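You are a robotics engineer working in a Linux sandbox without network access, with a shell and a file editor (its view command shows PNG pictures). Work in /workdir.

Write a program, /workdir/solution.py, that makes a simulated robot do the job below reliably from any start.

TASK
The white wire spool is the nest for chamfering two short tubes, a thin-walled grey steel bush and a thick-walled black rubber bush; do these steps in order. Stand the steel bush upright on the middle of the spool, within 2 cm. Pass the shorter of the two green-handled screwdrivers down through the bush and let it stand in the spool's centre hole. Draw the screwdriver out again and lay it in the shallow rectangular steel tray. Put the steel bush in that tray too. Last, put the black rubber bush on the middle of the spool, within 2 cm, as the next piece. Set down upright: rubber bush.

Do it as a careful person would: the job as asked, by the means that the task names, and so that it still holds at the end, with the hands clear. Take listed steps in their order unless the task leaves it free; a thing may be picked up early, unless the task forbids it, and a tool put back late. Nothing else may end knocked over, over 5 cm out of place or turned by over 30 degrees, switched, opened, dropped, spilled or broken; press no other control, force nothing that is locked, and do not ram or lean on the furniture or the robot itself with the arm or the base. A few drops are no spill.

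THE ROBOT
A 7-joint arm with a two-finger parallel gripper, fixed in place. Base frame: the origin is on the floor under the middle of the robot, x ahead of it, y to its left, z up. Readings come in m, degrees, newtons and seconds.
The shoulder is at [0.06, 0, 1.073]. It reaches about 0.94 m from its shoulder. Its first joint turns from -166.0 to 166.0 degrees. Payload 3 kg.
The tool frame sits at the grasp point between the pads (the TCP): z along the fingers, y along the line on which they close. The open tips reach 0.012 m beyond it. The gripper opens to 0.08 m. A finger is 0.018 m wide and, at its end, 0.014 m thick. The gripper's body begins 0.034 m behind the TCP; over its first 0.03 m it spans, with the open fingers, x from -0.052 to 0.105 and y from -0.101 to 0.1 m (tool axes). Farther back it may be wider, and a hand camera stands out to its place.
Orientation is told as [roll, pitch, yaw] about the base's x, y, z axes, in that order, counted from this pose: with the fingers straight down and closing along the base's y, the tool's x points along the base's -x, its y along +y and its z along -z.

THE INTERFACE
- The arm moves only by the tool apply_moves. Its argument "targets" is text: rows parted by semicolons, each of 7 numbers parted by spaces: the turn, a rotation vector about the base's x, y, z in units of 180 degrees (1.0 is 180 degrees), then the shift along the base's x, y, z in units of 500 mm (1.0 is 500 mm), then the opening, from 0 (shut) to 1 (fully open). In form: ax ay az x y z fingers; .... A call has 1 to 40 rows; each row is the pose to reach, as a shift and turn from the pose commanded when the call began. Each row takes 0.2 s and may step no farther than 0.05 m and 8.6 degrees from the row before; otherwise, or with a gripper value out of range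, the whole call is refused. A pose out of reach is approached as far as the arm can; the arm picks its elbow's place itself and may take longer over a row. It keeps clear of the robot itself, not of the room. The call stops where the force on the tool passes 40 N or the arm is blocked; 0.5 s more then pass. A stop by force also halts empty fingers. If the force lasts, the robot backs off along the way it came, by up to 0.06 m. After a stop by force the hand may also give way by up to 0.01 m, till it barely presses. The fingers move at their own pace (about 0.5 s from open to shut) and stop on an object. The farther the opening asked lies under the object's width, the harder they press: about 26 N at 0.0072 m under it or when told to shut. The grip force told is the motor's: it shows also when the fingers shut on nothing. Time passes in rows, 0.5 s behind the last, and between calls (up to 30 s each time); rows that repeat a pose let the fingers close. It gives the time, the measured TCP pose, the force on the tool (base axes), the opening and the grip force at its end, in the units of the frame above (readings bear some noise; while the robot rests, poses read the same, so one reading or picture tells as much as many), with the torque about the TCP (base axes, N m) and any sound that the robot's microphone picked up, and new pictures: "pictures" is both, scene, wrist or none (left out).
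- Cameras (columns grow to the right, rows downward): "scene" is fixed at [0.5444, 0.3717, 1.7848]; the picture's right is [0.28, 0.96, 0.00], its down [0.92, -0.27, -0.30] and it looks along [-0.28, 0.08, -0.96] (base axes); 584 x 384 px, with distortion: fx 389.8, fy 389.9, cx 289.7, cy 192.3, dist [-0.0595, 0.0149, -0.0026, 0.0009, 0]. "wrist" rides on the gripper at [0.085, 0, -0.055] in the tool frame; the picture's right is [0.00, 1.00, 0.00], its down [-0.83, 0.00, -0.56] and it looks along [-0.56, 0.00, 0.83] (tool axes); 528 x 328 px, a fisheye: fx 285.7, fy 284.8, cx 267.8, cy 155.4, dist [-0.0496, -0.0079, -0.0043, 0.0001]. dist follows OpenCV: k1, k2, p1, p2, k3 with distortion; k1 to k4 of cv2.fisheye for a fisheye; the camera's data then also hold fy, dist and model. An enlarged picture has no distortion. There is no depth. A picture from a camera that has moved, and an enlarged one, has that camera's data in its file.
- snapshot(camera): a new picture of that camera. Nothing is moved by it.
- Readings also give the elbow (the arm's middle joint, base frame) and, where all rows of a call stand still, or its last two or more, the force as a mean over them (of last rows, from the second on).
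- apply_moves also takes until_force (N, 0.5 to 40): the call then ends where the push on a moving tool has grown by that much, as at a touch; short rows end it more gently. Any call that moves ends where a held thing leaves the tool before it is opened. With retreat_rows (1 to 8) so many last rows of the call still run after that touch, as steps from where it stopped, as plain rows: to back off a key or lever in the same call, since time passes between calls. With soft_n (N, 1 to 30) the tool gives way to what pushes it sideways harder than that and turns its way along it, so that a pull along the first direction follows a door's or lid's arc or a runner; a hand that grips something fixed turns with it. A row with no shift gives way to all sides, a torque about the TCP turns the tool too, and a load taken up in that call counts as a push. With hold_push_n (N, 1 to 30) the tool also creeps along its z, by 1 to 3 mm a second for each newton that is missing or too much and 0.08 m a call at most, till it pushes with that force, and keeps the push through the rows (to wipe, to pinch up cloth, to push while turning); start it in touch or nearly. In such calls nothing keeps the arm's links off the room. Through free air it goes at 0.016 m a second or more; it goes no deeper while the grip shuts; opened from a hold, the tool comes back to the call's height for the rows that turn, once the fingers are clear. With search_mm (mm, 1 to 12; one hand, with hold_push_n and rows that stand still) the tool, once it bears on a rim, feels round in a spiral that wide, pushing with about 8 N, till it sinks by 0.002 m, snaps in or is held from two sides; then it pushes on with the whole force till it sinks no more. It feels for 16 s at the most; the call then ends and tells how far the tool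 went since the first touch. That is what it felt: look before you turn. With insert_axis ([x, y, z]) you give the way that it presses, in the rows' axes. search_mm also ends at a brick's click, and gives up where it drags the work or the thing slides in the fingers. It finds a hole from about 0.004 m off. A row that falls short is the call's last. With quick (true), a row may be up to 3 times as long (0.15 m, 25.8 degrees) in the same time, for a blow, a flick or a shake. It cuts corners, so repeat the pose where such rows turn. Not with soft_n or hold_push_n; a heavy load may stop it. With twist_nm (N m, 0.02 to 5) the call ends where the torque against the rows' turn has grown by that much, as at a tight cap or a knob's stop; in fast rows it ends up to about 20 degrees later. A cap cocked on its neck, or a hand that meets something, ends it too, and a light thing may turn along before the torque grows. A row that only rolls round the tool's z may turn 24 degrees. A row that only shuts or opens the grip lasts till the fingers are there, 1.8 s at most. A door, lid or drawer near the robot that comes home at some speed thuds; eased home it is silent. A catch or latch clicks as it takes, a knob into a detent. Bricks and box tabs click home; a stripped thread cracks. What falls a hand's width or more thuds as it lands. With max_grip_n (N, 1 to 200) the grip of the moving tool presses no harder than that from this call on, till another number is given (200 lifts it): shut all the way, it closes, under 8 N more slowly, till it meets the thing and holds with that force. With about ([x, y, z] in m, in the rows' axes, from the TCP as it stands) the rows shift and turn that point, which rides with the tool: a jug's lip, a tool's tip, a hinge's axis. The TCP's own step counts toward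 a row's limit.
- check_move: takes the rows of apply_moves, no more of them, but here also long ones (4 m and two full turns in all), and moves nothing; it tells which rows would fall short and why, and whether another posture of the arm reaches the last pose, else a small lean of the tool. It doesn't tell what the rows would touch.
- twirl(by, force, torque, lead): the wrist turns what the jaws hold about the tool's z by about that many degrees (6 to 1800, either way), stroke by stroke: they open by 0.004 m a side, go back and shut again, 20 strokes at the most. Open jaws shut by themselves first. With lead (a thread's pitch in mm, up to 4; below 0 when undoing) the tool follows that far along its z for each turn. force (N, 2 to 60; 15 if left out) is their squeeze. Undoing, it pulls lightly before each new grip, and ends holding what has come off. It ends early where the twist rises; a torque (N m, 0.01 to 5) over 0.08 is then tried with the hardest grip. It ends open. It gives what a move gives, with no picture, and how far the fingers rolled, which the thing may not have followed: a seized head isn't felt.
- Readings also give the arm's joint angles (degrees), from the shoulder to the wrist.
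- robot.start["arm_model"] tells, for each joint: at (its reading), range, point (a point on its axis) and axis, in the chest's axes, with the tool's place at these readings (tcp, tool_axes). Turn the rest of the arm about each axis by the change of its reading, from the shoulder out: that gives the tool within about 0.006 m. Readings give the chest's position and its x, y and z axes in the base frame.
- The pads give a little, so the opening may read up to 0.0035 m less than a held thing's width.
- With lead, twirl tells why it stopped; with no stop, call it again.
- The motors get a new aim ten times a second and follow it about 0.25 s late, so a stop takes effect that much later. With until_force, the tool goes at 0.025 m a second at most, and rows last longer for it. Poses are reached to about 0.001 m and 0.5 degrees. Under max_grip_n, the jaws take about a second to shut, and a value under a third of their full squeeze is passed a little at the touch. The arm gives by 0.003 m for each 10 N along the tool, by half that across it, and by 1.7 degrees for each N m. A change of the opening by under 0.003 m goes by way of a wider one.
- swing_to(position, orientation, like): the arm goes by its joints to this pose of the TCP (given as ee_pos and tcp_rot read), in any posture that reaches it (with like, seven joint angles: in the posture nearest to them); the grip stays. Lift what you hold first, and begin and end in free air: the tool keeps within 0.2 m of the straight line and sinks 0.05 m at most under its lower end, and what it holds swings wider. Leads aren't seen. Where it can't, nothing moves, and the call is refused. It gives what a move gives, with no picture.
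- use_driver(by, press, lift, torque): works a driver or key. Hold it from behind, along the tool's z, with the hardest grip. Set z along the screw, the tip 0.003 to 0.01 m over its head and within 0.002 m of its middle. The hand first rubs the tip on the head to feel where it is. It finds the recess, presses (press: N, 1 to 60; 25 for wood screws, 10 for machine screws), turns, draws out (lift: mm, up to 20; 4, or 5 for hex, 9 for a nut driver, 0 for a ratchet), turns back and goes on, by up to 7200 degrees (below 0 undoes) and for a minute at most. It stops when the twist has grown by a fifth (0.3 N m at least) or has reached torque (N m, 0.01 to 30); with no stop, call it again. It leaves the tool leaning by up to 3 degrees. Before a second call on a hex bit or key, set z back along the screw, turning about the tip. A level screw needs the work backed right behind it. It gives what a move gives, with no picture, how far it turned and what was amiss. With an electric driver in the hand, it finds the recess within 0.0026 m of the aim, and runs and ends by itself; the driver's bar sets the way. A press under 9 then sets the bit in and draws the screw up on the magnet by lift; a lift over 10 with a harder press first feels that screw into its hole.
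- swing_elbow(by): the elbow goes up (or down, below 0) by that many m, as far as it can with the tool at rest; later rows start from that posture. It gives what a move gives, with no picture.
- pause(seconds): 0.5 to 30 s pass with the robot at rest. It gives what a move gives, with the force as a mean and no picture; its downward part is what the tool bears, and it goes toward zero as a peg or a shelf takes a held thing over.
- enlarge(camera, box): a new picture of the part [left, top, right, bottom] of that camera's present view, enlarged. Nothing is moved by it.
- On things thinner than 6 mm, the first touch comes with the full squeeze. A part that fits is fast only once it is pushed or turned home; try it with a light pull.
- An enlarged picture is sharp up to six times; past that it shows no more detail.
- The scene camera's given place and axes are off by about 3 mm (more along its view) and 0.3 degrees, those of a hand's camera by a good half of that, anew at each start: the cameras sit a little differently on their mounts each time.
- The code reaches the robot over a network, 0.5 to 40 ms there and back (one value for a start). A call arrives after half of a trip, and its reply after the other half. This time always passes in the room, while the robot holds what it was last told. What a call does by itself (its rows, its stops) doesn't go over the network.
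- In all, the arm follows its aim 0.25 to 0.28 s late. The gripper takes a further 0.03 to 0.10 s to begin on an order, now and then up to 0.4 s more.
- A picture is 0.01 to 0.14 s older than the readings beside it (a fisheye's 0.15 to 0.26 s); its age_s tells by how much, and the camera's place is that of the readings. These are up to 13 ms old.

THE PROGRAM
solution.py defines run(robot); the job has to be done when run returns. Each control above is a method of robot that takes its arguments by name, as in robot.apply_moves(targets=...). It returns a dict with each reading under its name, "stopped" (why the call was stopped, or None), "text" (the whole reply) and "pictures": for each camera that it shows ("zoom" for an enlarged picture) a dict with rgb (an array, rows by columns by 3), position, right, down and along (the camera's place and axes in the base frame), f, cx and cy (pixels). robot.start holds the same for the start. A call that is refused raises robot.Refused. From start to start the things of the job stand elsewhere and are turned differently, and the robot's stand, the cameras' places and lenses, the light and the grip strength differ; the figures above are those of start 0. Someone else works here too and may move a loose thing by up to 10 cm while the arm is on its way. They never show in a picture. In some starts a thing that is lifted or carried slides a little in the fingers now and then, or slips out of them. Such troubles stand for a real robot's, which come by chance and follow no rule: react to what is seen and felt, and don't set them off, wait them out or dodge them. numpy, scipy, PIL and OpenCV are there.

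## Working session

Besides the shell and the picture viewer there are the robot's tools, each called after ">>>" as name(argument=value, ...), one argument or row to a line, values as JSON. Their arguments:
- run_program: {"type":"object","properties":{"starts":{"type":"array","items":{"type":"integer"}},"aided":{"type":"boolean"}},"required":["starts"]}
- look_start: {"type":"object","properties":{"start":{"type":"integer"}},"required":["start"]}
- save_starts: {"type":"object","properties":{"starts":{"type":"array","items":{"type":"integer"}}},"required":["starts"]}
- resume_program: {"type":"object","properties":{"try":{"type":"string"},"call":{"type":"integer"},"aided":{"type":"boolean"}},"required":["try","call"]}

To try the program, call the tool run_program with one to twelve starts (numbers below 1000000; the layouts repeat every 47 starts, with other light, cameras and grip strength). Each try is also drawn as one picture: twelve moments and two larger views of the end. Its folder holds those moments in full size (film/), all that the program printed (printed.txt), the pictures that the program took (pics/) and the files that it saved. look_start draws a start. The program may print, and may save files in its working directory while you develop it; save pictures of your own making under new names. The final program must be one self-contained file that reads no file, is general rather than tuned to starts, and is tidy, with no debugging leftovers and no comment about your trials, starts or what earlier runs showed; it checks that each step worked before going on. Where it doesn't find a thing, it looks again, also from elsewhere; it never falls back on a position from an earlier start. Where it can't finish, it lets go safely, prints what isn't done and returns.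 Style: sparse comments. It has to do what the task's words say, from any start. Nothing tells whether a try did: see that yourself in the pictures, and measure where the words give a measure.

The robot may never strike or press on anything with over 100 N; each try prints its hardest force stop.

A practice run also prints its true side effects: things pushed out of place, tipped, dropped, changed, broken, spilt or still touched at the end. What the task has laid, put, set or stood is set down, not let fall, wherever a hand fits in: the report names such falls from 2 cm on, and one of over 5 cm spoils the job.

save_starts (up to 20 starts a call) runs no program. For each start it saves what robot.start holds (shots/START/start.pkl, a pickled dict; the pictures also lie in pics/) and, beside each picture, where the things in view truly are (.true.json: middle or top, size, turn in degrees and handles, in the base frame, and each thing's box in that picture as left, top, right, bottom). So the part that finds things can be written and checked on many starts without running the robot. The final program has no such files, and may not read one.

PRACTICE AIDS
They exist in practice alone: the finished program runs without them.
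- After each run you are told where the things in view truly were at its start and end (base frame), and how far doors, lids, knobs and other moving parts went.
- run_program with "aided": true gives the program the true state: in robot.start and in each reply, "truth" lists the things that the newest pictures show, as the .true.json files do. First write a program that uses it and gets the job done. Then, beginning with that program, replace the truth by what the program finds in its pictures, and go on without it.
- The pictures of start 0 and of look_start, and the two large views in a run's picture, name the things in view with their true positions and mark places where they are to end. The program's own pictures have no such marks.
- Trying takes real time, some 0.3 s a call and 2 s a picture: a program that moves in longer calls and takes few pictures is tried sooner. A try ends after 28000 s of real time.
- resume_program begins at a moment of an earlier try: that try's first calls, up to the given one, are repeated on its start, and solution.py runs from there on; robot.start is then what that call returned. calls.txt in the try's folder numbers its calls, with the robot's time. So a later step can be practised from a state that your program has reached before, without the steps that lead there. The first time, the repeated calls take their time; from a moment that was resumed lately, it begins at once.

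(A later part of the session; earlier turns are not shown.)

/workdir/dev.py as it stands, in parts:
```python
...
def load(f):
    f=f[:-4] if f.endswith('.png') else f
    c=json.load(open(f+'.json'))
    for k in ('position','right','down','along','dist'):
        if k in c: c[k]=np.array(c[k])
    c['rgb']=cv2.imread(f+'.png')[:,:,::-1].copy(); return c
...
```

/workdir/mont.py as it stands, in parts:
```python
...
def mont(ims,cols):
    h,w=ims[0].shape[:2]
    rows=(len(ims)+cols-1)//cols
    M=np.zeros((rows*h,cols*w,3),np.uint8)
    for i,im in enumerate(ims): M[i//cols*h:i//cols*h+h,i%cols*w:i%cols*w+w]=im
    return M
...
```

```bash
cd /workdir && cat src/d_job.py src/t_truth.py
```

```text
def finger_reach(R, width):
    """How far the fingers' lowest corner lies under the TCP."""
    return -(finger_points(width) @ R[2]).min()


def floor_under(things, point):
    if level_distance(point, things['spool'].centre) < SPOOL_RADIUS:
        return SPOOL_TOP
    return TRAY_FLOOR if tray_distance(things['tray'], point) < 0 else BENCH


def holding_pose(in_hand, centre, azimuth, tilt):
    R = hand_axes(azimuth, tilt)
    return Pose(centre - R @ in_hand.centre, R)


def standing_tilt(in_hand):
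    return (np.degrees(np.arctan2(in_hand.axis[0], -in_hand.axis[2])) + 90) % 180 - 90


def lying_tilt(in_hand):
    return (np.degrees(np.arctan2(in_hand.axis[2], in_hand.axis[0])) + 90) % 180 - 90


class Planner:
    """Picks hand poses that are in reach and clear of things, and takes the arm to them."""

    def __init__(self, arm, eyes):
        self.arm, self.eyes = arm, eyes

    def solids(self, points, skip=()):
        """For each thing on the bench: its name, the points' level distance from it, and its top."""
        for name, thing in self.eyes.things.items():
            if name in skip or name == self.arm.held:
                continue
            if name == 'spool':
                yield name, level_distance(points, thing.centre) - SPOOL_RADIUS, SPOOL_TOP
            elif name == 'tray':
                yield name, np.abs(tray_distance(thing, points) + 0.004) - 0.004, TRAY_RIM
            elif name == 'driver':
                centres, radii = body_spheres(name, thing)
                gaps = level_distance(points[..., None, :], centres[::2]) - radii[::2]
                yield name, gaps.min(-1), (centres[:, 2] + radii).max()
            else:
                tube = BUSHES[name]
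                yield name, level_distance(points, thing.centre) - tube.outer - 0.002, thing.centre[2] + tube.outer
        yield 'clutter', self.eyes.clutter_distance(points), CLUTTER_TOP

    def crowding(self, poses, name):
        """Cost of the hand's nearness to things while it takes or leaves the named one."""
        p, R = np.array([pose.p for pose in poses]), np.array([pose.R for pose in poses])
        cost = np.zeros(len(poses))
        for shape, near in ((finger_points(OPEN_WIDTH[name]), 0.012), (HAND_POINTS, 0.03)):
            points = p[:, None] + shape @ R.transpose(0, 2, 1)
            for other, distance, top in self.solids(points, [name]):
                above = points[..., 2] - top
                gap = np.where((distance > 0) & (above > 0), np.hypot(distance, above), np.maximum(distance, above))
                gap = gap.min(1)
                cost += 1.5 * np.clip(1 - gap / near, 0, 1.3) ** 2
                if other != 'clutter':
                    cost += 2500 * np.maximum(0, 0.001 - gap)
        return cost + 1000 * np.maximum(0, BENCH + 0.01 - points[..., 2].min(1))

    def rate(self, poses, name):
        joints, cost = self.arm.kinematics.solve(poses + [raised(pose, 0.09) for pose in poses])
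        n = len(poses)
        return joints[:n], np.maximum(cost[:n], cost[n:]) + self.crowding(poses, name)

    def ranked(self, joints, cost):
        cost = cost + 0.2 * np.abs(joints - self.arm.joints).sum(1)
        order = [i for i in np.argsort(cost) if cost[i] < WORST_COST]
        if not order:
            raise Setback('no hand pose is both in reach and clear')
        return order

    def route(self, goal, joints):
        """Poses along a straight way in joint space, raised until the hand and its load clear everything."""
        arm = self.arm
        start = arm.aim
        n = int(max(np.degrees(np.abs(joints - arm.joints).max()) / 4, np.linalg.norm(goal.p - start.p) / 0.025)) + 2
        if n <= 8:
            way = [start] + between(start, goal, 0.02, 4)
            p, R = np.array([pose.p for pose in way]), np.array([pose.R for pose in way])
        else:
            p, R = arm.kinematics.forward(np.linspace(arm.joints, joints, n))[:2]
            p += np.linspace(start.p - p[0], goal.p - p[-1], n)
            R[0], R[-1] = start.R, goal.R
        shape = np.vstack([HAND_POINTS, finger_points(max(arm.width, arm.opening))])
        sizes = np.zeros(len(shape))
        if arm.held:
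            centres, radii = body_spheres(arm.held, arm.in_hand)
            shape, sizes = np.vstack([shape, centres]), np.r_[sizes, radii]
        offsets = shape @ R.transpose(0, 2, 1)
        tops = np.full(offsets.shape[:2], BENCH)
        for _, distance, top in self.solids(p[:, None] + offsets):
            tops = np.where(distance < 0.025 + sizes, np.maximum(tops, top), tops)
        height = (tops + sizes + 0.02 - offsets[..., 2]).max()
        p[:, 2] = np.maximum(height, np.linspace(start.p[2], goal.p[2], len(p)))
        corners = [start, *map(Pose, p, R), goal]
        return [pose for a, b in zip(corners, corners[1:]) if not (np.allclose(a.p, b.p) and np.allclose(a.R, b.R))
                for pose in between(a, b)] or [goal]

    def reach(self, poses, joints, order, above=0.0):
        """Bring the hand `above` the first pose that the arm can get to, and return its index."""
        arm = self.arm
        for i in order[:10]:
            goal = raised(poses[i], above)
            way = self.route(goal, joints[i])
            if arm.can_follow(way + between(goal, poses[i])):
                arm.go(way)
                return i
        arm.follow(between(arm.aim, Pose(at_height(arm.aim.p, max(arm.aim.p[2], SWING_HEIGHT)), arm.aim.R)))
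        for i in order[:10]:
            goal = raised(poses[i], above)
            high = Pose(at_height(goal.p, max(goal.p[2], SWING_HEIGHT)), goal.R)
            if arm.swing(high, joints[i]) and arm.can_follow(between(high, poses[i])):
                arm.move(goal)
                return i
        raise Setback('the arm found no way there')

    def face(self, target, distance, near=None, aside=(0,)):
        """Point the hand camera at the target, in a posture close to `near`."""
        poses = []
        for side in aside:
            ray = unit(CAMERA_ALONG + np.tan(np.radians(side)) * np.array([0, 1, 0]) - 0.1 * CAMERA_DOWN)
            for tilt in (0, 12, 24, 35, 45):
                axes = [hand_axes(azimuth, tilt) for azimuth in range(0, 360, 15)]
                poses += [Pose(target - R @ (CAMERA_PLACE + distance * ray), R) for R in axes]
        joints, cost = self.arm.kinematics.solve(poses)
        cost = 0.5 * cost + np.abs(joints - (self.arm.joints if near is None else near)).sum(1)
        order = [i for i in np.argsort(cost) if np.isfinite(cost[i])]
        self.reach(poses, joints, order)


CLUTTER_TOP, SWING_HEIGHT, WORST_COST = BENCH + 0.13, BENCH + 0.29, 14.0
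CAMERA_PLACE = np.array([0.085, 0.0, -0.055])
CAMERA_ALONG, CAMERA_DOWN = np.array([-0.562, 0.0, 0.827]), np.array([-0.827, 0.0, -0.562])


class Job:
    def __init__(self, robot):
        self.arm = Arm(robot)
        self.eyes = Eyes(robot, self.arm)
        self.plan = Planner(self.arm, self.eyes)
        self.things = self.eyes.things

    def look(self, name, near=None):
        """Find the thing afresh with the hand camera; tell how far it is from where it was thought to be."""
        before = self.things[name]
        aside = (-24, 24) if self.arm.held == 'driver' and name != 'tray' else (0,)
        self.plan.face(self.things[name].centre, 0.30 if name == 'tray' else 0.19, near, aside)
        self.eyes.find(name)
        return level_distance(self.things[name].centre, before.centre)

    def grasps(self, name):
        """Ways to take the thing, grouped by how it would then sit in the hand."""
        thing, width = self.things[name], OPEN_WIDTH[name]
        floor = floor_under(self.things, thing.centre)
        if name != 'driver' and upright(thing):
            styles = [(np.arange(0, 360, 15), tilt, 0) for tilt in (0, 12, 24, 35, 45, -15)]
        else:
            tilts = (0, 20, 25, 30, 35, 40, 45, -20) if name == 'driver' else (35, 45, -25)
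            styles = [([bearing(thing.axis) + flip], tilt, 0) for tilt in tilts for flip in (0, 180)]
            if name == 'driver':
                styles += [([bearing(thing.axis) + flip], 0, roll) for roll in (-10, 10) for flip in (0, 180)]
        for azimuths, tilt, roll in styles:
            poses = []
            for azimuth in azimuths:
                R = hand_axes(azimuth, tilt, roll)
                z = max(floor + finger_reach(R, width) + (0.005 if name == 'rubber' else 0.003), thing.centre[2])
                back = 0.003 if not roll else z - thing.centre[2]
                poses.append(Pose(at_height(thing.centre - back * R[:, 2], z), R))
            yield poses, (abs(tilt) / 60 if len(poses) > 1 else 0) + abs(roll) / 3

    def rate_grasps(self, name, placings):
        poses, extra = [], []
        for group, bias in self.grasps(name):
            later, later_bias = placings(name, to_tool(group[0], self.things[name]))
            later_cost = (self.plan.rate(later, name)[1] + later_bias).min() if later else np.inf
            poses, extra = poses + group, extra + [bias + later_cost] * len(group)
        joints, cost = self.plan.rate(poses, name)
        return poses, joints, cost + extra

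    def pick(self, name, placings):
        arm, plan = self.arm, self.plan
        arm.opening = OPEN_WIDTH[name]
        poses, joints, cost = self.rate_grasps(name, placings)
        for _ in range(4):
            moved = self.look(name, joints[plan.ranked(joints, cost)[0]])
            poses, joints, cost = self.rate_grasps(name, placings)
            if moved < 0.02:
                break
        grasp = poses[plan.reach(poses, joints, plan.ranked(joints, cost), 0.06)]
        arm.settle(raised(grasp, 0.035))
        if arm.lower(grasp.p[2], 0.005, 4.0) and arm.pose.p[2] > grasp.p[2] + 0.003:
            raise Setback(f'the hand met something above the {NAMES[name]}')
        arm.grip(name, self.things[name])
        arm.move(raised(arm.aim, 0.04), 0.012)
        self.eyes.check_grip()

    def on_spool(self, name, in_hand):
        centre = at_height(self.things['spool'].centre, SPOOL_TOP + BUSHES[name].height / 2)
        tilt = standing_tilt(in_hand)
        return [holding_pose(in_hand, centre, azimuth, tilt) for azimuth in range(0, 360, 15)], 0.0

    def in_hole(self, name, in_hand):
        if in_hand.axis[0] < 0 or lying_tilt(in_hand) < 15:
            return [], 0.0
        hole, bush = self.things['spool'].centre, self.things['steel'].centre
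        centre = at_height(hole + 0.7 * (bush - hole) * (level_distance(bush, hole) < 0.01), BENCH + TIP)
        tilt = standing_tilt(in_hand)
        return [holding_pose(in_hand, centre, azimuth, tilt) for azimuth in range(0, 360, 10)], abs(tilt + 55) / 15

    def in_tray(self, name, in_hand):
        tray = self.things['tray']
        across, poses, bias = np.cross(UP, tray.axis), [], []
        other = self.things['steel' if name == 'driver' else 'driver']
        others = body_spheres('steel' if name == 'driver' else 'driver', other)[0]
        if name == 'driver':
            tilt, z = lying_tilt(in_hand), TRAY_FLOOR + GRIP_RADIUS
            azimuths = bearing(tray.axis) + np.array([0, 25, 50, 130, 155, 180, 205, 230, 310, 335])
            spots = [(u, v) for u in (-0.03, 0, 0.03) for v in (-0.025, 0, 0.025)]
        else:
            tilt, z = standing_tilt(in_hand), TRAY_FLOOR + BUSHES[name].height / 2
            azimuths = bearing(tray.axis) + np.arange(0, 360, 45)
            spots = [(u, v) for u in np.linspace(-0.072, 0.072, 5) for v in (-0.037, 0, 0.037)]
        for u, v in spots:
            for azimuth in azimuths:
                centre = at_height(tray.centre + u * tray.axis + v * across, z)
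                if name == 'driver':
                    centre = centre - np.sign(in_hand.axis[0]) * heading(azimuth) * (BUTT + TIP) / 2
                pose = holding_pose(in_hand, centre, azimuth, tilt)
                centres, radii = body_spheres(name, to_room(pose, in_hand))
                rim = -(tray_distance(tray, centres) + radii).max()
                apart = level_distance(centres[:, None], others).min()
                if rim > 0.014 and apart > 0.035:
                    poses.append(pose)
                    bias.append(max(0, 1 - rim / 0.035) + 2 * max(0, 1 - apart / 0.065))
        return poses, np.array(bias)

    def on_bench(self, name, in_hand):
        """Clear places to lay the screwdriver, from which a leaning grip on it is easy."""
        poses, bias, later = [], [], []
        for centre, azimuth, cost in self.eyes.free_places(self.arm.kinematics.shoulder):
            poses.append(holding_pose(in_hand, centre, azimuth + 180 * (in_hand.axis[0] < 0), lying_tilt(in_hand)))
            later.append(Pose(centre + 0.007 * UP, hand_axes(azimuth, 35)))
            bias.append(cost + 2 * level_distance(centre, self.things[name].centre))
        return poses, (np.array(bias) + self.plan.rate(later, name)[1] if poses else 0.0)

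    def carry(self, placings, target, above):
        """Bring what is held over its place, after a fresh look at the target."""
        arm, plan = self.arm, self.plan
        for looks in range(5):
            poses, bias = placings(arm.held, arm.in_hand)
            if not poses:
                raise Setback(f'there is no place for the {NAMES[arm.held]}')
            joints, cost = plan.rate(poses, arm.held)
            order = plan.ranked(joints, cost + bias)
            if not target or looks == 4:
                break
            if self.look(target, joints[order[0]]) < 0.025:
                target = None
        return poses[plan.reach(poses, joints, order, above)]

    def let_go(self):
        arm = self.arm
        name = arm.held
        arm.move(raised(arm.aim, 0.0007))
        self.things[name] = to_room(arm.pose, arm.in_hand)
        arm.set_opening(OPEN_WIDTH[name], 2)

    def put(self, placings, target):
        arm = self.arm
        name = arm.held
        place = self.carry(placings, target, 0.05)
        self.eyes.check_grip()
        arm.settle(raised(place, 0.022))
        if not arm.lower(place.p[2] - 0.012, 0.002):
            raise Setback(f'nothing bore the {NAMES[name]} where it was to be set down')
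        print('touch', name, arm.pose.p - place.p)
        self.let_go()
        arm.move(raised(arm.aim, 0.06), 0.015)
        self.look(name)

    def stand_driver(self):
        arm = self.arm
        place = self.carry(self.in_hole, 'spool', 0.10)
        self.eyes.check_grip()
        arm.settle(raised(place, 0.088))
        touched = arm.lower(place.p[2] - 0.012, 0.002)
        print('touch driver', touched, arm.pose.p - place.p)
        self.eyes.check_grip()
        self.let_go()
        grip = arm.aim
        arm.move(Pose(grip.p - 0.04 * grip.R[:, 2], grip.R), 0.01)
        arm.wait(2.0)
        self.eyes.find('driver')
        arm.settle(grip)
        arm.grip('driver', self.things['driver'])
        arm.move(raised(arm.aim, 0.10), 0.006)
        self.eyes.check_grip()

    def work(self):
        def steel():
            self.pick('steel', self.on_spool)
            self.put(self.on_spool, 'spool')
        def driver():
            self.look('driver')
            if self.rate_grasps('driver', self.in_hole)[2].min() > 6:
                self.pick('driver', self.on_bench)
                self.put(self.on_bench, None)
            self.pick('driver', self.in_hole)
            self.stand_driver()
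        def lay():
            if not self.arm.held: self.pick('driver', self.in_tray)
            self.put(self.in_tray, 'tray')
        def clear():
            self.pick('steel', self.in_tray)
            self.put(self.in_tray, 'tray')
        def rubber():
            self.pick('rubber', self.on_spool)
            self.put(self.on_spool, 'spool')
        for step in (steel, driver, lay, clear, rubber):
            for k in range(3):
                try:
                    step(); break
                except Setback as e:
                    print('SETBACK', step.__name__, e, self.arm.pose.p)
                    if self.arm.held: return
                    self.arm.wait(2)
                    self.arm.set_opening(0.06)
                    self.arm.move(raised(self.arm.aim, 0.05))
                    self.eyes.things.update(from_truth(self.eyes.shot('after', 'scene')))
            else: return

import pickle, time
LOG=[]
TN={'winding wire spool':'spool','parts tray':'tray','steel bush':'steel','hard rubber bush':'rubber','short screwdriver':'driver'}
def from_truth(tr):
    out={}
    for t in tr:
        n=TN.get(t['name'])
        if n is None: continue
        c=np.array(t.get('centre',t.get('top')),float); a=heading(t['yaw'])
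        if n=='spool': out[n]=Thing(at_height(c,SPOOL_TOP),UP)
        elif n=='tray': out[n]=Thing(at_height(c,TRAY_RIM),a)
        elif n=='driver':
            out[n]=Thing(c-a*.0385,a)
        else: out[n]=Thing(c,UP if t['tilt']<45 else a)
    return out
def brief(tr,n):
    return [[t.get(k) for k in ('centre','yaw','tilt','foot_top_z')] for t in tr if TN.get(t['name'])==n][-1:]
class Eyes:
    def __init__(s,robot,arm):
        s.robot,s.arm=robot,arm; s.things=from_truth(robot.start['truth'])
        sc=robot.start['pictures']['scene']
    def shot(s,tag,cam='wrist'):
        r=s.robot.snapshot(camera=cam); a=s.arm
        LOG.append(dict(tag=tag,cam=r['pictures'][cam],truth=r['truth'],p=a.pose.p,R=a.pose.R,joints=a.joints,width=a.width,held=a.held,in_hand=tuple(a.in_hand) if a.held else None,things={k:tuple(v) for k,v in s.things.items()}))
        pickle.dump(LOG,open('log.pkl','wb'))
        return r['truth']
    def find(s,name):
        tr=s.shot(name); T=from_truth(tr)
        print('find',name,brief(tr,name),'moved',T[name].centre-s.things[name].centre if name in T else None)
        if name not in T: T=from_truth(s.shot(name,'scene'))
        s.things.update({k:v for k,v in T.items() if k!=s.arm.held})
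    def check_grip(s):
        tr=s.shot('grip'); T=from_truth(tr); n=s.arm.held
        mid=s.arm.in_hand.centre+(.0385*s.arm.in_hand.axis if n=='driver' else 0)
        t=[t for t in tr if TN.get(t['name'])==n]
        print('grip',n,s.arm.width,brief(tr,n),'lying tilt %.1f'%lying_tilt(s.arm.in_hand),'off (room)',t[0]['centre']-(s.arm.pose.p+s.arm.pose.R@mid) if t else None)
    def clutter_distance(s,p): return np.ones(p.shape[:-1])
    def free_places(s,sh):
        c=s.things['driver'].centre; b=bearing(c-sh)
        return [(at_height(c-heading(b)*.05,BENCH+.01),b+d,0) for d in (-70,-45,45,70)]
def run(robot):
    np.set_printoptions(precision=4,suppress=True,linewidth=200)
    am=robot.apply_moves
    def logged(**k):
        r=am(**k)
        if r['stopped']: print('STOP',r['t'],r['stopped'][:60],r['ee_pos'],r['force'],r['gripper_width'])
        return r
    robot.apply_moves=logged
    cm=robot.check_move
    def logged2(**k):
        r=cm(**k)
        if 'short' in r['text']: print('CHECK',r['text'])
        return r
    robot.check_move=logged2
    job=Job(robot)
    try: job.work()
    except Setback as e:
        print('SETBACK',e); job.arm.wait(2); print(job.eyes.shot('after','scene')); job.eyes.shot('after')
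```

```bash
cd /workdir && cat src/c_vision.py lib.py dev.py tr.py mont.py logv.py base.py
```

```text
def sample(image, uv):
    """Bilinear values of the image at the pixels uv; zero outside it."""
    flat = uv.reshape(-1, 2).astype(np.float32)
    padded = np.pad(flat, ((0, -len(flat) % 1024), (0, 0))).reshape(-1, 1024, 2)
    values = cv2.remap(image, padded, None, cv2.INTER_LINEAR)
    return values.reshape(-1, *image.shape[2:])[:len(flat)].reshape(uv.shape[:-1] + image.shape[2:])


def edge_field(image, sigma):
    """Edge direction as a doubled angle, of length near one on the crest of a clear edge."""
    smooth = cv2.GaussianBlur(image, (0, 0), sigma)
    gx, gy = (cv2.Sobel(smooth, cv2.CV_32F, *order) / 8 for order in ((1, 0), (0, 1)))
    xx, yy, xy = (gx * gx).mean(2), (gy * gy).mean(2), (gx * gy).mean(2)
    size = 2 * int(sigma + 0.8) + 1
    norm = cv2.dilate(xx + yy, np.ones((size, size), np.uint8)) + (0.045 / (sigma + 0.7)) ** 2
    return np.dstack([(xx - yy) / norm, 2 * xy / norm]).astype(np.float32)


class View:
    """One picture, with its camera's model and the part of it that the robot does not cover."""

    def __init__(self, picture):
        self.rgb = picture['rgb'].astype(np.float32)
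        self.eye = np.array(picture['position'], float)
        self.axes = np.column_stack([picture['right'], picture['down'], picture['along']])
        self.focal = np.array([picture['f'], picture.get('fy', picture['f'])])
        self.middle = np.array([picture['cx'], picture['cy']])
        self.dist, self.fisheye = picture.get('dist'), picture.get('model') == 'fisheye'
        self.log = np.log(self.rgb + 12)
        self.shade = cv2.GaussianBlur(self.log.mean(2), (0, 0), 0.7)
        self.clear = np.zeros(self.shade.shape, np.float32)
        self.clear[1:-1, 1:-1] = 1
        if self.fisheye:
            rows, columns = np.indices(self.shade.shape)
            self.clear[np.hypot(columns - self.middle[0], rows - self.middle[1]) > 0.96 * self.focal[0]] = 0
        self.fields = {}

    def bend(self, xy):
        if self.dist is None:
            return xy
        d, r2 = self.dist, np.sum(xy * xy, -1, keepdims=True)
        if self.fisheye:
            angle = np.arctan(np.sqrt(r2))
            a2 = angle * angle
            return xy * angle * (1 + a2 * (d[0] + a2 * (d[1] + a2 * (d[2] + a2 * d[3])))) / np.sqrt(r2 + 1e-18)
        r2 = np.minimum(r2, 2.0)
        skew = np.array([d[3], d[2]])
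        return xy * (1 + r2 * (d[0] + r2 * (d[1] + r2 * d[4])) + 2 * (xy @ skew)[..., None]) + r2 * skew

    def project(self, points):
        local = (points - self.eye) @ self.axes
        return self.bend(local[..., :2] / np.maximum(local[..., 2:], 1e-4)) * self.focal + self.middle

    def rays(self, uv):
        goal = (uv - self.middle) / self.focal
        xy = goal.copy()
        for _ in range(25):
            xy += goal - self.bend(xy)
        return unit(np.concatenate([xy, np.ones_like(xy[..., :1])], -1)) @ self.axes.T

    def on_level(self, uv, z):
        rays = self.rays(uv)
        return self.eye + rays * (z - self.eye[2]) / np.minimum(rays[..., 2:], -1e-3)

    def pixel_size(self, point):
        return np.linalg.norm(point - self.eye) / self.focal[0]

    def sees(self, points):
        return sample(self.clear, self.project(points)) > 0.99

    def cover(self, points):
        """Mark the convex body spanned by the points as blocking the view."""
        ahead = points[(points - self.eye) @ self.axes[:, 2] > 0.01]
        if len(ahead) > 2:
            corners = self.project(ahead).clip(-3000, 3000).round().astype(np.int32)
            cv2.fillConvexPoly(self.clear, cv2.convexHull(corners), 0)

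    def cover_spheres(self, centres, radii):
        for centre, radius in zip(centres, radii):
            self.cover(centre + radius * BALL)

    def edges(self, sigma):
        sigma = max(0.7, round(sigma * 2) / 2)
        if sigma not in self.fields:
            self.fields[sigma] = edge_field(self.log, sigma)
        return self.fields[sigma]

    def fit(self, points, steps, sigma):
        """How well edges run along the short segments (points, steps), and the share of them in view."""
        uv = self.project(points)
        along = (self.project(points + 0.1 * steps) - uv) * 10
        length = np.linalg.norm(along, axis=-1) + 1e-9
        x, y = along[..., 0] / length, along[..., 1] / length
        field, weight = sample(self.edges(sigma), uv), length * sample(self.clear, uv)
        match = field[..., 0] * (y * y - x * x) - field[..., 1] * 2 * x * y
        seen = weight.sum(-1) / length.sum(-1)
        return (match * weight).sum(-1) / length.sum(-1) / np.maximum(seen, 0.6), seen

    def tone(self, points, quantile=0.5):
        """Log brightness at the visible ones of the points."""
        values = sample(self.shade, self.project(points))[self.sees(points)]
        return np.quantile(values, quantile) if len(values) else np.nan


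BALL = unit(box_points((-1, 1), (-1, 1), (-1, 1), 0.9))


class TopView:
    """A square of one level, as a view shows it, resampled on a grid."""

    def __init__(self, view, centre, half, cell):
        ticks = np.arange(-half, half, cell)
        self.cell = cell
        self.points = centre + np.stack([*np.meshgrid(ticks, ticks), np.zeros((len(ticks),) * 2)], -1)
        uv = view.project(self.points)
        coarse = 0.4 * cell / view.pixel_size(centre)
        self.log = sample(cv2.GaussianBlur(view.log, (0, 0), coarse) if coarse > 0.6 else view.log, uv)
        self.clear = ndimage.binary_erosion(sample(view.clear, uv) > 0.99, iterations=2)
        self.field = edge_field(self.log, 1.0) * self.clear[..., None]

    def response(self, offsets, steps):
        """At each cell, how well edges run along an outline that is laid there."""
        cells = np.round(offsets[:, :2] / self.cell).astype(int)
        reach = np.abs(cells).max()
        kernel = np.zeros((2 * reach + 1, 2 * reach + 1, 2), np.float32)
        x, y = unit(steps)[:, :2].T
        np.add.at(kernel, (cells[:, 1] + reach, cells[:, 0] + reach), np.c_[y * y - x * x, -2 * x * y] / len(x))
        return sum(cv2.filter2D(self.field[..., k], -1, kernel[..., k], borderType=cv2.BORDER_CONSTANT) for k in (0, 1))

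    def blur(self, image, size):
        weight = self.clear.astype(np.float32)
        total, share = (cv2.GaussianBlur(a, (0, 0), size / self.cell) for a in (image * weight, weight))
        return total / (share + 1e-3)

    def peaks(self, score, count, apart):
        top = (score == ndimage.maximum_filter(score, int(apart / self.cell) | 1)) & (score > 0)
        rows, columns = np.nonzero(top)
        order = np.argsort(-score[top])[:count]
        return rows[order], columns[order]


def circle(radius, count=48):
    """Points on a level circle about the origin, and the steps between them."""
    angles = np.arange(count) * 360 / count
    return radius * heading(angles), radius * 2 * np.pi / count * heading(angles + 90)


def climb(score, start, steps, rounds):
    """Pattern search: `score` rates a batch of parameter rows."""
    moves = np.stack(np.meshgrid(*[[0, -1, 1]] * len(start)), -1).reshape(-1, len(start)) * np.array(steps)
    best = np.array(start, float)
    for k in range(rounds):
        for _ in range(6):
            i = np.argmax(score(best + moves / 2 ** k))
            best += moves[i] / 2 ** k
            if i == 0:
                break
    return best


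def spool_fit(view, centres, sigma):
    (rim, rim_steps), (hole, hole_steps) = circle(SPOOL_RADIUS, 64), circle(HOLE_RADIUS, 16)
    outer, seen = view.fit(centres[:, None] + rim, rim_steps, sigma)
    return outer + 0.15 * view.fit(centres[:, None] + hole, hole_steps, sigma)[0], seen


def spool_score(view, centre):
    """Edges at the rim, an even bright face, and something dark at its middle."""
    edges, seen = spool_fit(view, centre[None], 1.0)
    face = centre + np.vstack([circle(radius)[0] for radius in (0.04, 0.047)])
    middle = centre + np.vstack([circle(radius, 16)[0] for radius in (0.003, 0.007, 0.012)])
    uneven = view.tone(face, 0.8) - view.tone(face, 0.3)
    dark = np.nan_to_num(view.tone(face) - view.tone(middle, 0.15), nan=0.4)
    return np.nan_to_num(edges[0] + min(dark, 0.6) - 0.6 - max(0, uneven - 0.25)) if seen[0] > 0.4 else 0.0


def find_spool(view, centre, half):
    top = TopView(view, at_height(centre, SPOOL_TOP), half, 0.003)
    found = []
    for point in top.points[top.peaks(top.response(*circle(SPOOL_RADIUS, 120)), 6, 0.03)]:
        for step, rounds in ((0.002, 2), (0.0007, 3)):
            sigma = step / view.pixel_size(point)
            xy = climb(lambda x: spool_fit(view, np.c_[x, [SPOOL_TOP] * len(x)], sigma)[0], point[:2], [step] * 2, rounds)
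            point = at_height(xy, SPOOL_TOP)
        found.append((spool_score(view, point), Thing(point, UP)))
    return sorted(found, key=lambda item: -item[0])


def tray_outline(angles):
    long, short = TRAY_HALF - 0.001
    along, across = np.linspace(0.015 - long, long - 0.015, 40), np.linspace(0.015 - short, short - 0.015, 26)
    points = np.vstack([np.c_[along, np.full(40, side * short)] for side in (1, -1)]
                       + [np.c_[np.full(26, side * long), across] for side in (1, -1)])
    steps = np.repeat([[0.005, 0], [0, 0.005]], [80, 52], 0)
    frame = np.stack([heading(angles), heading(angles + 90)], -2)
    return points @ frame, steps @ frame


def find_tray(view, centre, half):
    def fit(x, sigma):
        points, steps = tray_outline(x[:, 2])
        return view.fit(points + np.c_[x[:, :2], [TRAY_RIM] * len(x)][:, None], steps, sigma)[0]

    top = TopView(view, at_height(centre, TRAY_RIM), half, 0.005)
    angles = np.arange(0.0, 180, 4)
    responses = np.array([top.response(*outline) for outline in zip(*tray_outline(angles))])
    rows, columns = top.peaks(responses.max(0), 5, 0.02)
    found = []
    for point, angle in zip(top.points[rows, columns], angles[responses.argmax(0)[rows, columns]]):
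        x = [*point[:2], angle]
        for step in (0.004, 0.002):
            sigma = step / view.pixel_size(point)
            x = climb(lambda batch: fit(batch, sigma), x, [step, step, 500 * step], 2)
        found.append((fit(x[None], sigma)[0], Thing(at_height(x, TRAY_RIM), heading(x[2]))))
    return sorted(found, key=lambda item: -item[0])


def bush_outline(tube, centres, axes, eye):
    """Segments of the silhouette, of the near face's bore, and of its rim, for a batch of poses."""
    sight = eye - centres
    axes = axes * np.where(np.sum(sight * axes, -1, keepdims=True) < 0, -1, 1)
    radial = sight - np.sum(sight * axes, -1, keepdims=True) * axes
    limb = np.arccos(np.minimum(1, tube.outer / (np.linalg.norm(radial, axis=-1, keepdims=True) + 1e-9)))
    a, u = axes[:, None], unit(radial)[:, None]
    w = np.cross(a, u)
    face = centres[:, None] + a * tube.height / 2

    def arc(centre, radius, start, end, count):
        span = (end - start) / count + 0 * limb
        angle = (start + span * (np.arange(count) + 0.5))[..., None]
        return (centre + radius * (np.cos(angle) * u + np.sin(angle) * w),
                radius * span[..., None] * (np.cos(angle) * w - np.sin(angle) * u))

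    parts = [arc(face, tube.outer, limb, 2 * np.pi - limb, 18), arc(face - a * tube.height, tube.outer, -limb, limb, 14)]
    drop = a * tube.height * ((np.arange(5) + 0.5) / 5)[:, None]
    for angle in (limb[..., None], -limb[..., None]):
        side = face + tube.outer * (np.cos(angle) * u + np.sin(angle) * w) - drop
        parts.append((side, np.broadcast_to(a * tube.height / 5, side.shape)))
    silhouette = [np.concatenate(part, 1) for part in zip(*parts)]
    return silhouette, arc(face, tube.inner, 0, 2 * np.pi, 24), arc(face, tube.outer, -limb, limb, 12)


def bush_fit(view, name, centres, axes, sigma):
    silhouette, bore, rim = bush_outline(BUSHES[name], centres, axes, view.eye)
    outer, seen = view.fit(*silhouette, sigma)
    share = 0.35 if name == 'steel' else 0.08
    inner = 0.75 * view.fit(*bore, sigma)[0] + 0.25 * view.fit(*rim, sigma)[0]
    return (1 - share) * outer + share * inner, seen


def resting_bush(name, x, floor):
    """Centres and axes for rows of (x, y) standing, or of (x, y, bearing) lying."""
    tube = BUSHES[name]
    if x.shape[1] == 2:
        return np.c_[x, [floor + tube.height / 2] * len(x)], np.tile(UP, (len(x), 1))
    return np.c_[x[:, :2], [floor + tube.outer] * len(x)], heading(x[:, 2])


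def fit_bush(view, name, point, floor, lying):
    size = view.pixel_size(point)
    ticks = np.linspace(-0.009, 0.009, 7)
    grid = np.meshgrid(point[0] + ticks, point[1] + ticks, *[np.arange(0, 180, 20.0)] * lying)
    x = np.stack(grid, -1).reshape(-1, 2 + lying)
    x = x[np.argmax(bush_fit(view, name, *resting_bush(name, x, floor), 0.0018 / size)[0])]
    for step, rounds in ((0.0015, 2), (0.0005, 2)):
        x = climb(lambda batch: bush_fit(view, name, *resting_bush(name, batch, floor), step / size)[0],
                  x, [step, step, 5000 * step][:len(x)], rounds)
    centres, axes = resting_bush(name, x[None], floor)
    return Thing(centres[0], axes[0])


def bush_features(view, name, thing):
    tube = BUSHES[name]
    sigma = 0.0006 / view.pixel_size(thing.centre)
    silhouette, bore, rim = bush_outline(tube, thing.centre[None], thing.axis[None], view.eye)
    outline = silhouette[0][0] - thing.centre
    around = view.tone(thing.centre + np.vstack([1.5 * outline, 1.9 * outline]), 0.6)
    inside = thing.centre + np.vstack([k * outline for k in (0.2, 0.45, 0.65, 0.85)])
    busy = np.linalg.norm(sample(view.edges(2 * sigma), view.project(thing.centre + np.vstack([1.6 * outline, 2.1 * outline]))), axis=-1)
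    return [view.fit(*silhouette, sigma)[0][0], view.fit(*bore, sigma)[0][0], view.fit(*rim, sigma)[0][0],
            view.tone(inside, 0.1) - around, view.tone(inside, 0.5) - around, view.tone(inside, 0.9) - around, busy.mean()]


def bush_spots(view, centre, half, floor, count, allowed):
    """Places on one level where something small stands out."""
    top = TopView(view, at_height(centre, floor + 0.017), half, 0.002)
    shade = top.log.mean(2)
    dark = np.clip(top.blur(shade, 0.025) - top.blur(shade, 0.007), -0.2, 0.4)
    strength = np.linalg.norm(top.field, axis=2)
    alone = top.blur(strength, 0.012) - top.blur(strength, 0.035)
    score = (top.response(*circle(0.015)) + dark + 1.5 * alone) * top.clear * allowed(top.points)
    return top.points[top.peaks(score, count, 0.025)]
import glob,pickle,json,time,sys
from tr import *
from mont import mont
exec(''.join(open(f'/workdir/src/{f}.py').read() for f in ('a_head','b_arm','c_vision')))
np.set_printoptions(precision=3,suppress=True,linewidth=200)
def tc(T,n):
    t=T[{'spool':'winding wire spool','tray':'parts tray','steel':'steel bush','rubber':'hard rubber bush','driver':'short screwdriver'}[n]]
    return np.array(t.get('centre',t.get('top')))
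import json,cv2,numpy as np
from base import project
from mont import mont
def load(f):
    f=f[:-4] if f.endswith('.png') else f
    c=json.load(open(f+'.json'))
    for k in ('position','right','down','along','dist'):
        if k in c: c[k]=np.array(c[k])
    c['rgb']=cv2.imread(f+'.png')[:,:,::-1].copy(); return c
def rect(cam,c,half,res,yaw=0,grid=.01,gain=1):
    n=int(2*half/res); g=(np.arange(n)-n/2+.5)*res
    X,Y=np.meshgrid(g,-g); a=np.radians(yaw)
    P=np.c_[c[0]+X.ravel()*np.cos(a)-Y.ravel()*np.sin(a),c[1]+X.ravel()*np.sin(a)+Y.ravel()*np.cos(a),np.full(n*n,c[2])]
    uv=project(cam,P).reshape(n,n,2).astype(np.float32)
    im=cv2.remap(cam['rgb'],uv,None,cv2.INTER_LINEAR)[:,:,::-1]
    im=np.clip(im*float(gain),0,255).astype(np.uint8).copy()
    if grid:
        o=im.copy()
        for k in range(-int(half/grid),int(half/grid)+1):
            p=int(n/2+k*grid/res); col=(0,0,255) if k==0 else (0,255,255)
            cv2.line(o,(p,0),(p,n),col,1); cv2.line(o,(0,p),(n,p),col,1)
        im=cv2.addWeighted(im,.75,o,.25,0)
    return im
import json,pickle,numpy as np
def truth(s):
    T={}
    for c in ('wrist','scene'):
        for t in json.load(open(f'shots/{s}/pics/000_{c}.true.json'))['things']:
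            if t['name']=='parts tray' and 'centre' in t: T['traybody']=t; continue
            T[t['name']]=t
    return T
def start(s): return pickle.load(open(f'shots/{s}/start.pkl','rb'))
import pickle,sys,numpy as np,cv2
def mont(ims,cols):
    h,w=ims[0].shape[:2]
    rows=(len(ims)+cols-1)//cols
    M=np.zeros((rows*h,cols*w,3),np.uint8)
    for i,im in enumerate(ims): M[i//cols*h:i//cols*h+h,i%cols*w:i%cols*w+w]=im
    return M
if __name__=='__main__':
  for k in range(0,48,12):
    ims=[]
    for s in range(k,k+12):
        im=pickle.load(open(f'shots/{s}/start.pkl','rb'))['pictures']['scene']['rgb'][:,:,::-1].copy()
        cv2.putText(im,str(s),(5,20),0,0.7,(0,255,255),2)
        ims.append(im)
    cv2.imwrite(f'pics/m{k}.png',mont(ims,3))
import pickle,sys,cv2,numpy as np
from mont import mont
def sheet(run,idx=None,cols=4,out='pics/a.png'):
    L=pickle.load(open(f'runs/{run}/log.pkl','rb')); ims=[]
    for i,e in enumerate(L):
        if e['cam']['rgb'].shape[0]!=328 or (idx and i not in idx): continue
        im=e['cam']['rgb'][:,:,::-1].copy(); cv2.putText(im,f"{i} {e['tag']} {e['held']}",(25,20),0,.6,(0,255,255),2); ims.append(im)
    cv2.imwrite(out,mont(ims,cols))
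if __name__=='__main__': sheet(sys.argv[1],[int(a) for a in sys.argv[2:]],3)
import numpy as np, cv2, pickle
from scipy.spatial.transform import Rotation as Rot
R0=np.diag([-1.,1,-1])
def pose(r): return np.array(r['ee_pos'],float), Rot.from_euler('xyz',r['tcp_rot'],degrees=True).as_matrix()@R0
def project(cam,P):
    P=np.atleast_2d(P)-cam['position']
    x,y,z=P@cam['right'],P@cam['down'],P@cam['along']
    d=cam.get('dist'); m=cam.get('model')
    if m=='fisheye':
        r=np.hypot(x,y)+1e-12; t=np.arctan2(r,z); td=t*(1+d[0]*t**2+d[1]*t**4+d[2]*t**6+d[3]*t**8); a,b=x/r*td,y/r*td
    else:
        a,b=x/z,y/z
        if d is not None:
            r2=a*a+b*b; k=1+d[0]*r2+d[1]*r2**2+d[4]*r2**3
            a,b=a*k+2*d[2]*a*b+d[3]*(r2+2*a*a),b*k+d[2]*(r2+2*b*b)+2*d[3]*a*b
    return np.c_[cam['f']*a+cam['cx'],cam.get('fy',cam['f'])*b+cam['cy']]
def toolR(az,tilt):
    # tool x points along azimuth az (camera side); the fingers lean by tilt toward it
    a,t=np.radians(az),np.radians(tilt)
    h=np.array([np.cos(a),np.sin(a),0]); up=np.array([0,0,1.])
    z=-up*np.cos(t)+h*np.sin(t); x=h*np.cos(t)+up*np.sin(t)
    return np.c_[x,np.cross(z,x),z]
class Arm:
    def __init__(s,robot): s.robot=robot; s.r=robot.start; s.g=1.0
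    def rows(s,p,R,g,step=.04,ang=7):
        p0,Ra=pose(s.r); rv=Rot.from_matrix(R@Ra.T).as_rotvec(); d=np.array(p)-p0
        n=max(1,int(np.ceil(max(np.linalg.norm(d)/step,np.degrees(np.linalg.norm(rv))/ang))))
        return ';'.join(' '.join('%.5f'%v for v in [*(rv*k/n/np.pi),*(d*k/n/.5),g]) for k in range(1,n+1))
    def go(s,p,R=None,g=None,step=.04,ang=7,**kw):
        if g is not None: s.g=g
        if R is None: R=pose(s.r)[1]
        s.r=s.robot.apply_moves(targets=s.rows(p,R,s.g,step,ang),**kw)
        print('go',np.round(p,4),'->',s.r['ee_pos'],s.r['tcp_rot'],s.r['stopped'],s.r['force'],s.r['gripper_width'],s.r['joint angles'])
        return s.r
    def zoom(s,name,cam,P,half):
        u,v=project(cam,P)[0]
        h,w=cam['rgb'].shape[:2]
        b=[int(max(0,u-half*w/h)),int(max(0,v-half)),int(min(w,u+half*w/h)),int(min(h,v+half))]
        r=s.robot.enlarge(camera=name,box=b)
        z=r['pictures']['zoom']; print('zoom',b,{k:(v.shape if k=='rgb' else v) for k,v in z.items()})
        return z
```

```bash
cd /workdir && python logv.py 008_start1 && python -c "
import pickle
for r in ('007_start0','008_start0','008_start1'):
    L=pickle.load(open(f'runs/{r}/log.pkl','rb'))
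    print(r,[(i,e['tag'],e['held'],e['cam']['rgb'].shape[0]) for i,e in enumerate(L)])
"; cat shots/0/pics/000_scene.true.json | head -c 3500
```

```text
007_start0 [(0, 'steel', None, 328), (1, 'spool', 'steel', 328), (2, 'grip', 'steel', 328), (3, 'steel', None, 328), (4, 'driver', None, 328), (5, 'after', None, 384), (6, 'after', None, 328)]
008_start0 [(0, 'steel', None, 328), (1, 'grip', 'steel', 328), (2, 'spool', 'steel', 328), (3, 'grip', 'steel', 328), (4, 'steel', None, 328), (5, 'driver', None, 328), (6, 'driver', None, 328), (7, 'after', None, 384), (8, 'driver', None, 328), (9, 'driver', None, 328), (10, 'grip', 'driver', 328), (11, 'after', None, 384), (12, 'driver', None, 328), (13, 'driver', None, 328), (14, 'grip', 'driver', 328), (15, 'spool', 'driver', 328), (16, 'grip', 'driver', 328), (17, 'grip', 'driver', 328), (18, 'driver', None, 328), (19, 'grip', 'driver', 328), (20, 'tray', 'driver', 328), (21, 'grip', 'driver', 328), (22, 'driver', None, 328), (23, 'steel', None, 328), (24, 'grip', 'steel', 328), (25, 'tray', 'steel', 328), (26, 'grip', 'steel', 328), (27, 'steel', None, 328), (28, 'rubber', None, 328), (29, 'grip', 'rubber', 328), (30, 'spool', 'rubber', 328), (31, 'grip', 'rubber', 328), (32, 'rubber', None, 328)]
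008_start1 [(0, 'steel', None, 328), (1, 'grip', 'steel', 328), (2, 'spool', 'steel', 328), (3, 'grip', 'steel', 328), (4, 'steel', None, 328), (5, 'driver', None, 328), (6, 'driver', None, 328), (7, 'grip', 'driver', 328), (8, 'spool', 'driver', 328), (9, 'grip', 'driver', 328), (10, 'grip', 'driver', 328), (11, 'driver', None, 328), (12, 'after', None, 384), (13, 'driver', None, 328), (14, 'driver', None, 328), (15, 'after', None, 384), (16, 'driver', None, 328), (17, 'driver', None, 328), (18, 'after', None, 384)]
{"time_s": 0.0, "things": [{"name": "steel bush", "centre": [0.121, 0.771, 0.77], "size": [0.033, 0.031, 0.02], "yaw": -105.0, "tilt": 0, "foot_top_z": [0.76, 0.78], "box": [375, 116, 387, 129]}, {"name": "winding wire spool", "centre": [0.343, 0.432, 0.787], "size": [0.112, 0.107, 0.055], "yaw": -9.0, "tilt": 0, "foot_top_z": [0.76, 0.815], "box": [268, 203, 313, 249]}, {"name": "short screwdriver", "centre": [0.016, 0.673, 0.77], "size": [0.123, 0.02, 0.02], "yaw": -6.0, "tilt": 0, "foot_top_z": [0.76, 0.78], "box": [330, 82, 342, 118]}, {"name": "parts tray", "top": [0.502, 0.639, 0.764], "size": [0.214, 0.144], "yaw": 156.0}, {"name": "hard rubber bush", "centre": [0.561, 0.319, 0.773], "size": [0.03, 0.026, 0.026], "yaw": 148.0, "tilt": 0, "foot_top_z": [0.76, 0.786], "box": [266, 316, 279, 328]}, {"name": "winding wire", "centre": [0.251, 0.38, 0.76], "corners": [[0.219, 0.313, 0.708], [0.219, 0.313, 0.708], [0.295, 0.454, 0.789], [0.295, 0.454, 0.789]], "top_z": 0.789, "box": [239, 196, 289, 209]}]}
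```

View /workdir/start0/pics/000_scene.png

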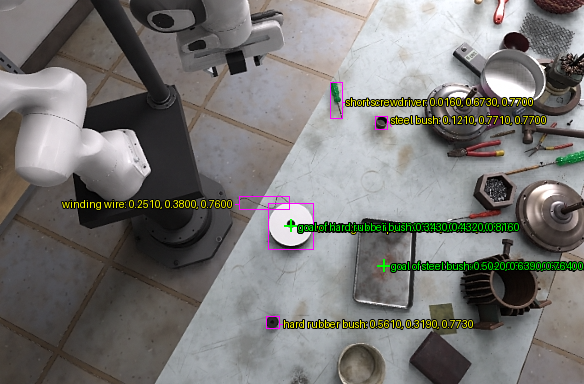

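View /workdir/pics/a.png

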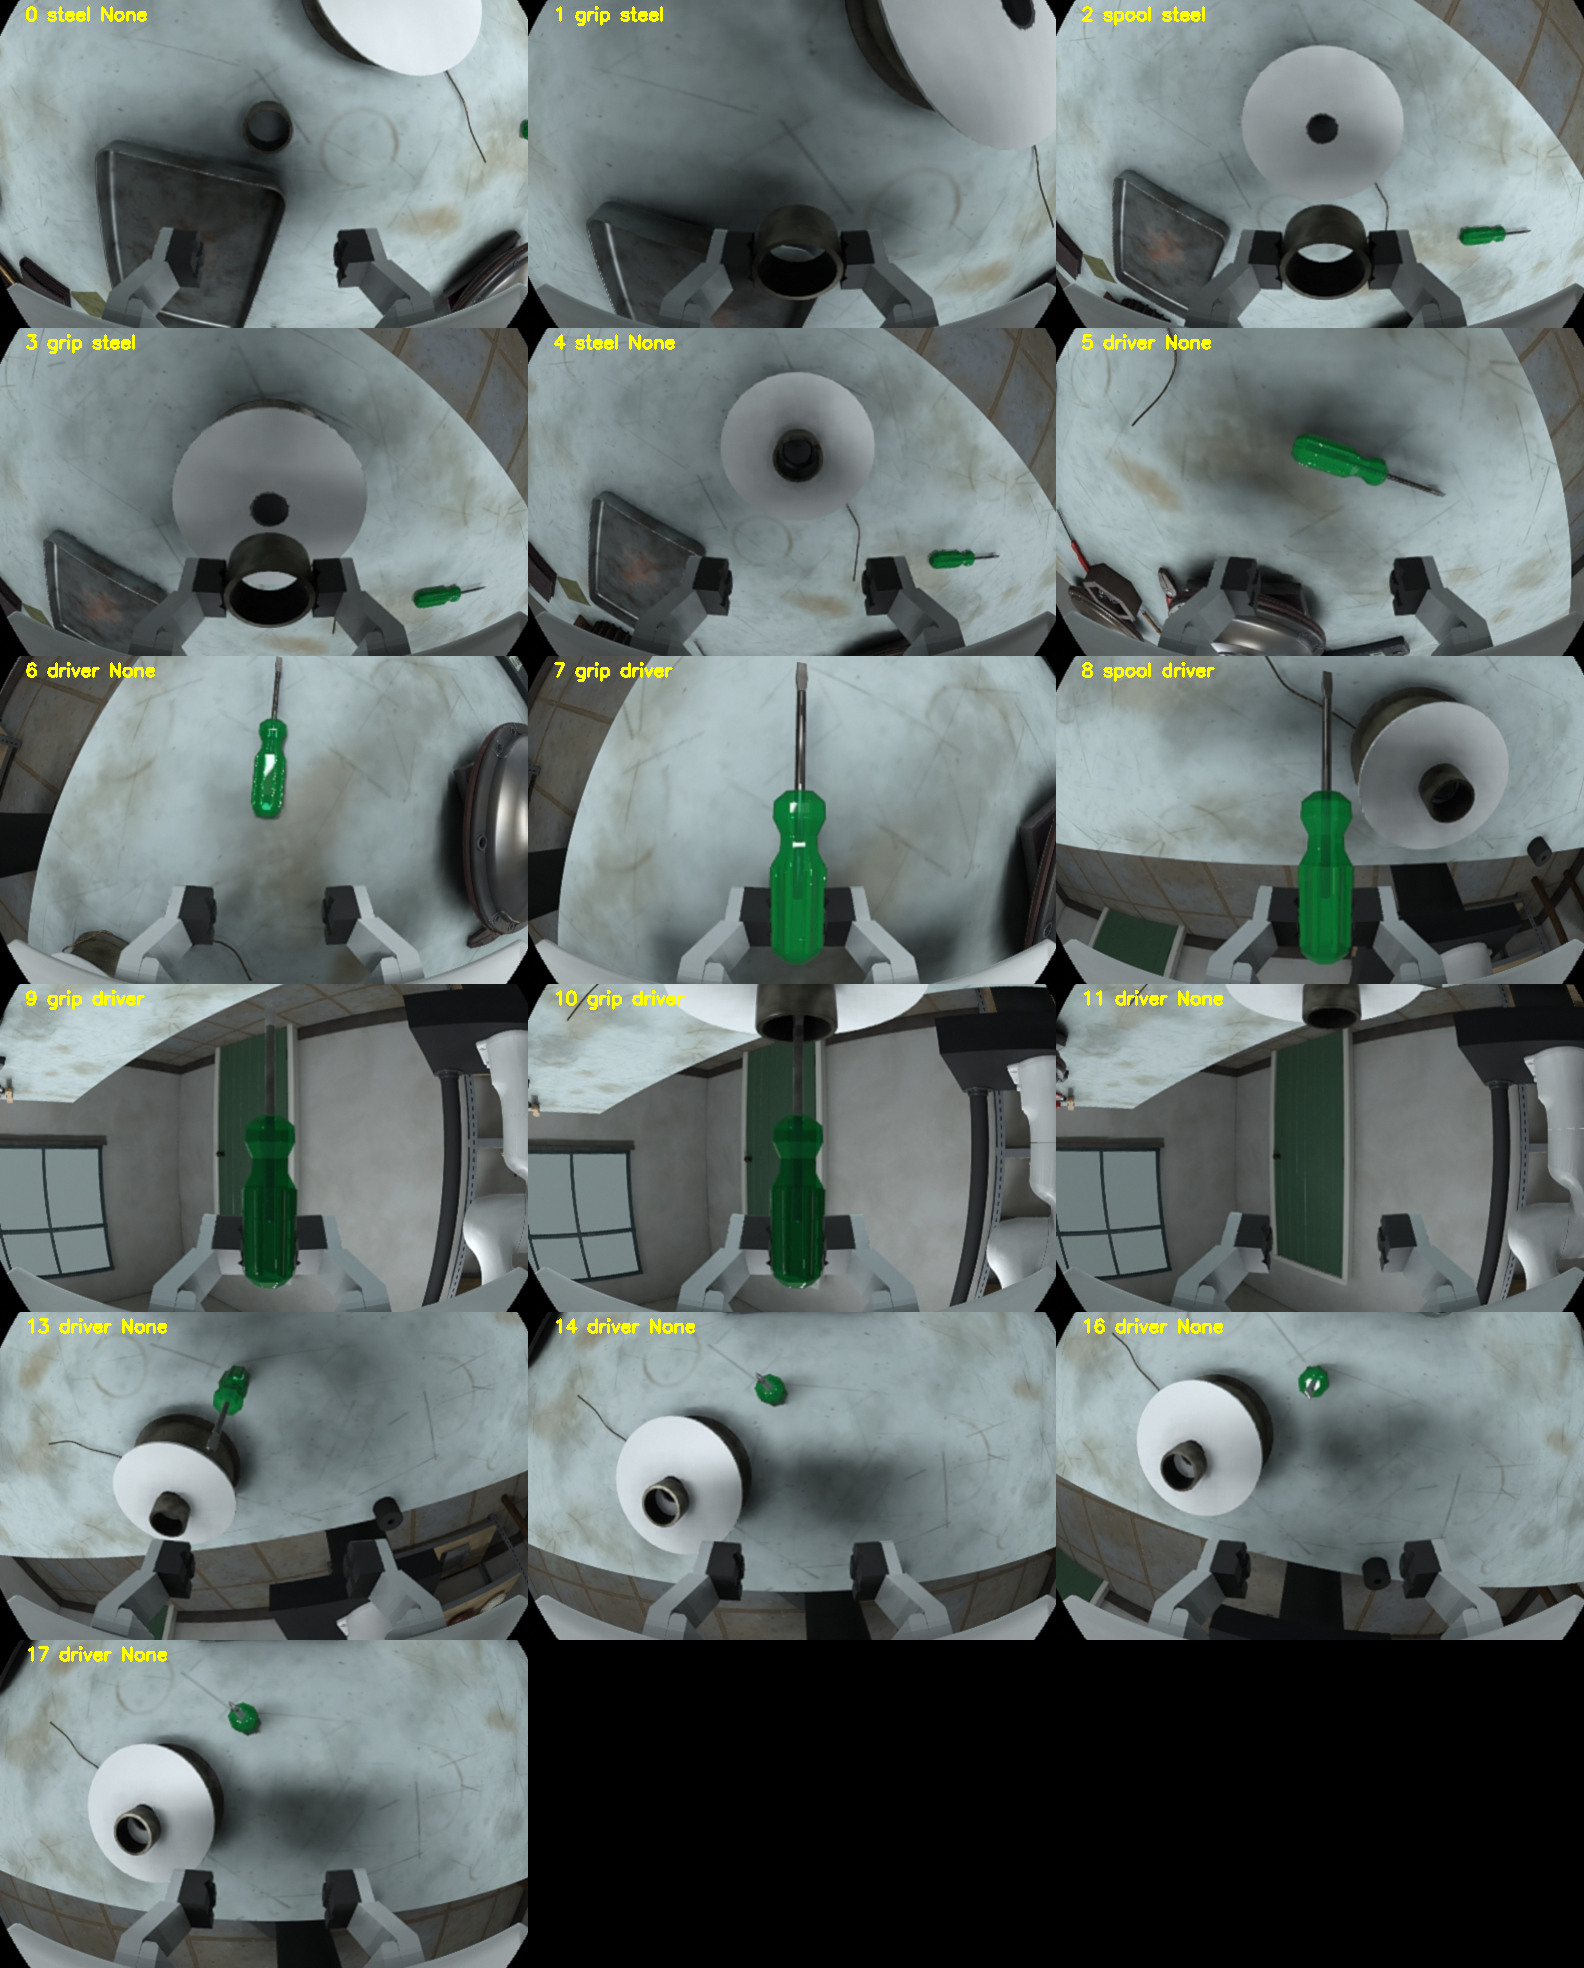

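```bash
cd /workdir && cat > t1.py <<'E'
from lib import *
ims=[]
for r,idx in (('008_start1',(5,6,7,9,13)),('008_start0',(17,18,19,22))):
    L=pickle.load(open(f'runs/{r}/log.pkl','rb'))
    for i in idx:
        rgb=L[i]['cam']['rgb'].astype(np.float32)
        s=cv2.GaussianBlur(rgb,(0,0),0.6)
        g=(s[...,1]-np.maximum(s[...,0],s[...,2]))/(s[...,1]+6)
        a=L[i]['cam']['rgb'][:,150:400,::-1]
        b=cv2.applyColorMap(np.clip(g*300,0,255).astype(np.uint8),cv2.COLORMAP_JET)[:,150:400]
        ims.append(np.hstack([a,b]))
cv2.imwrite('pics/a.png',mont(ims,3))
E
python t1.py
```

```text
(no output)
```

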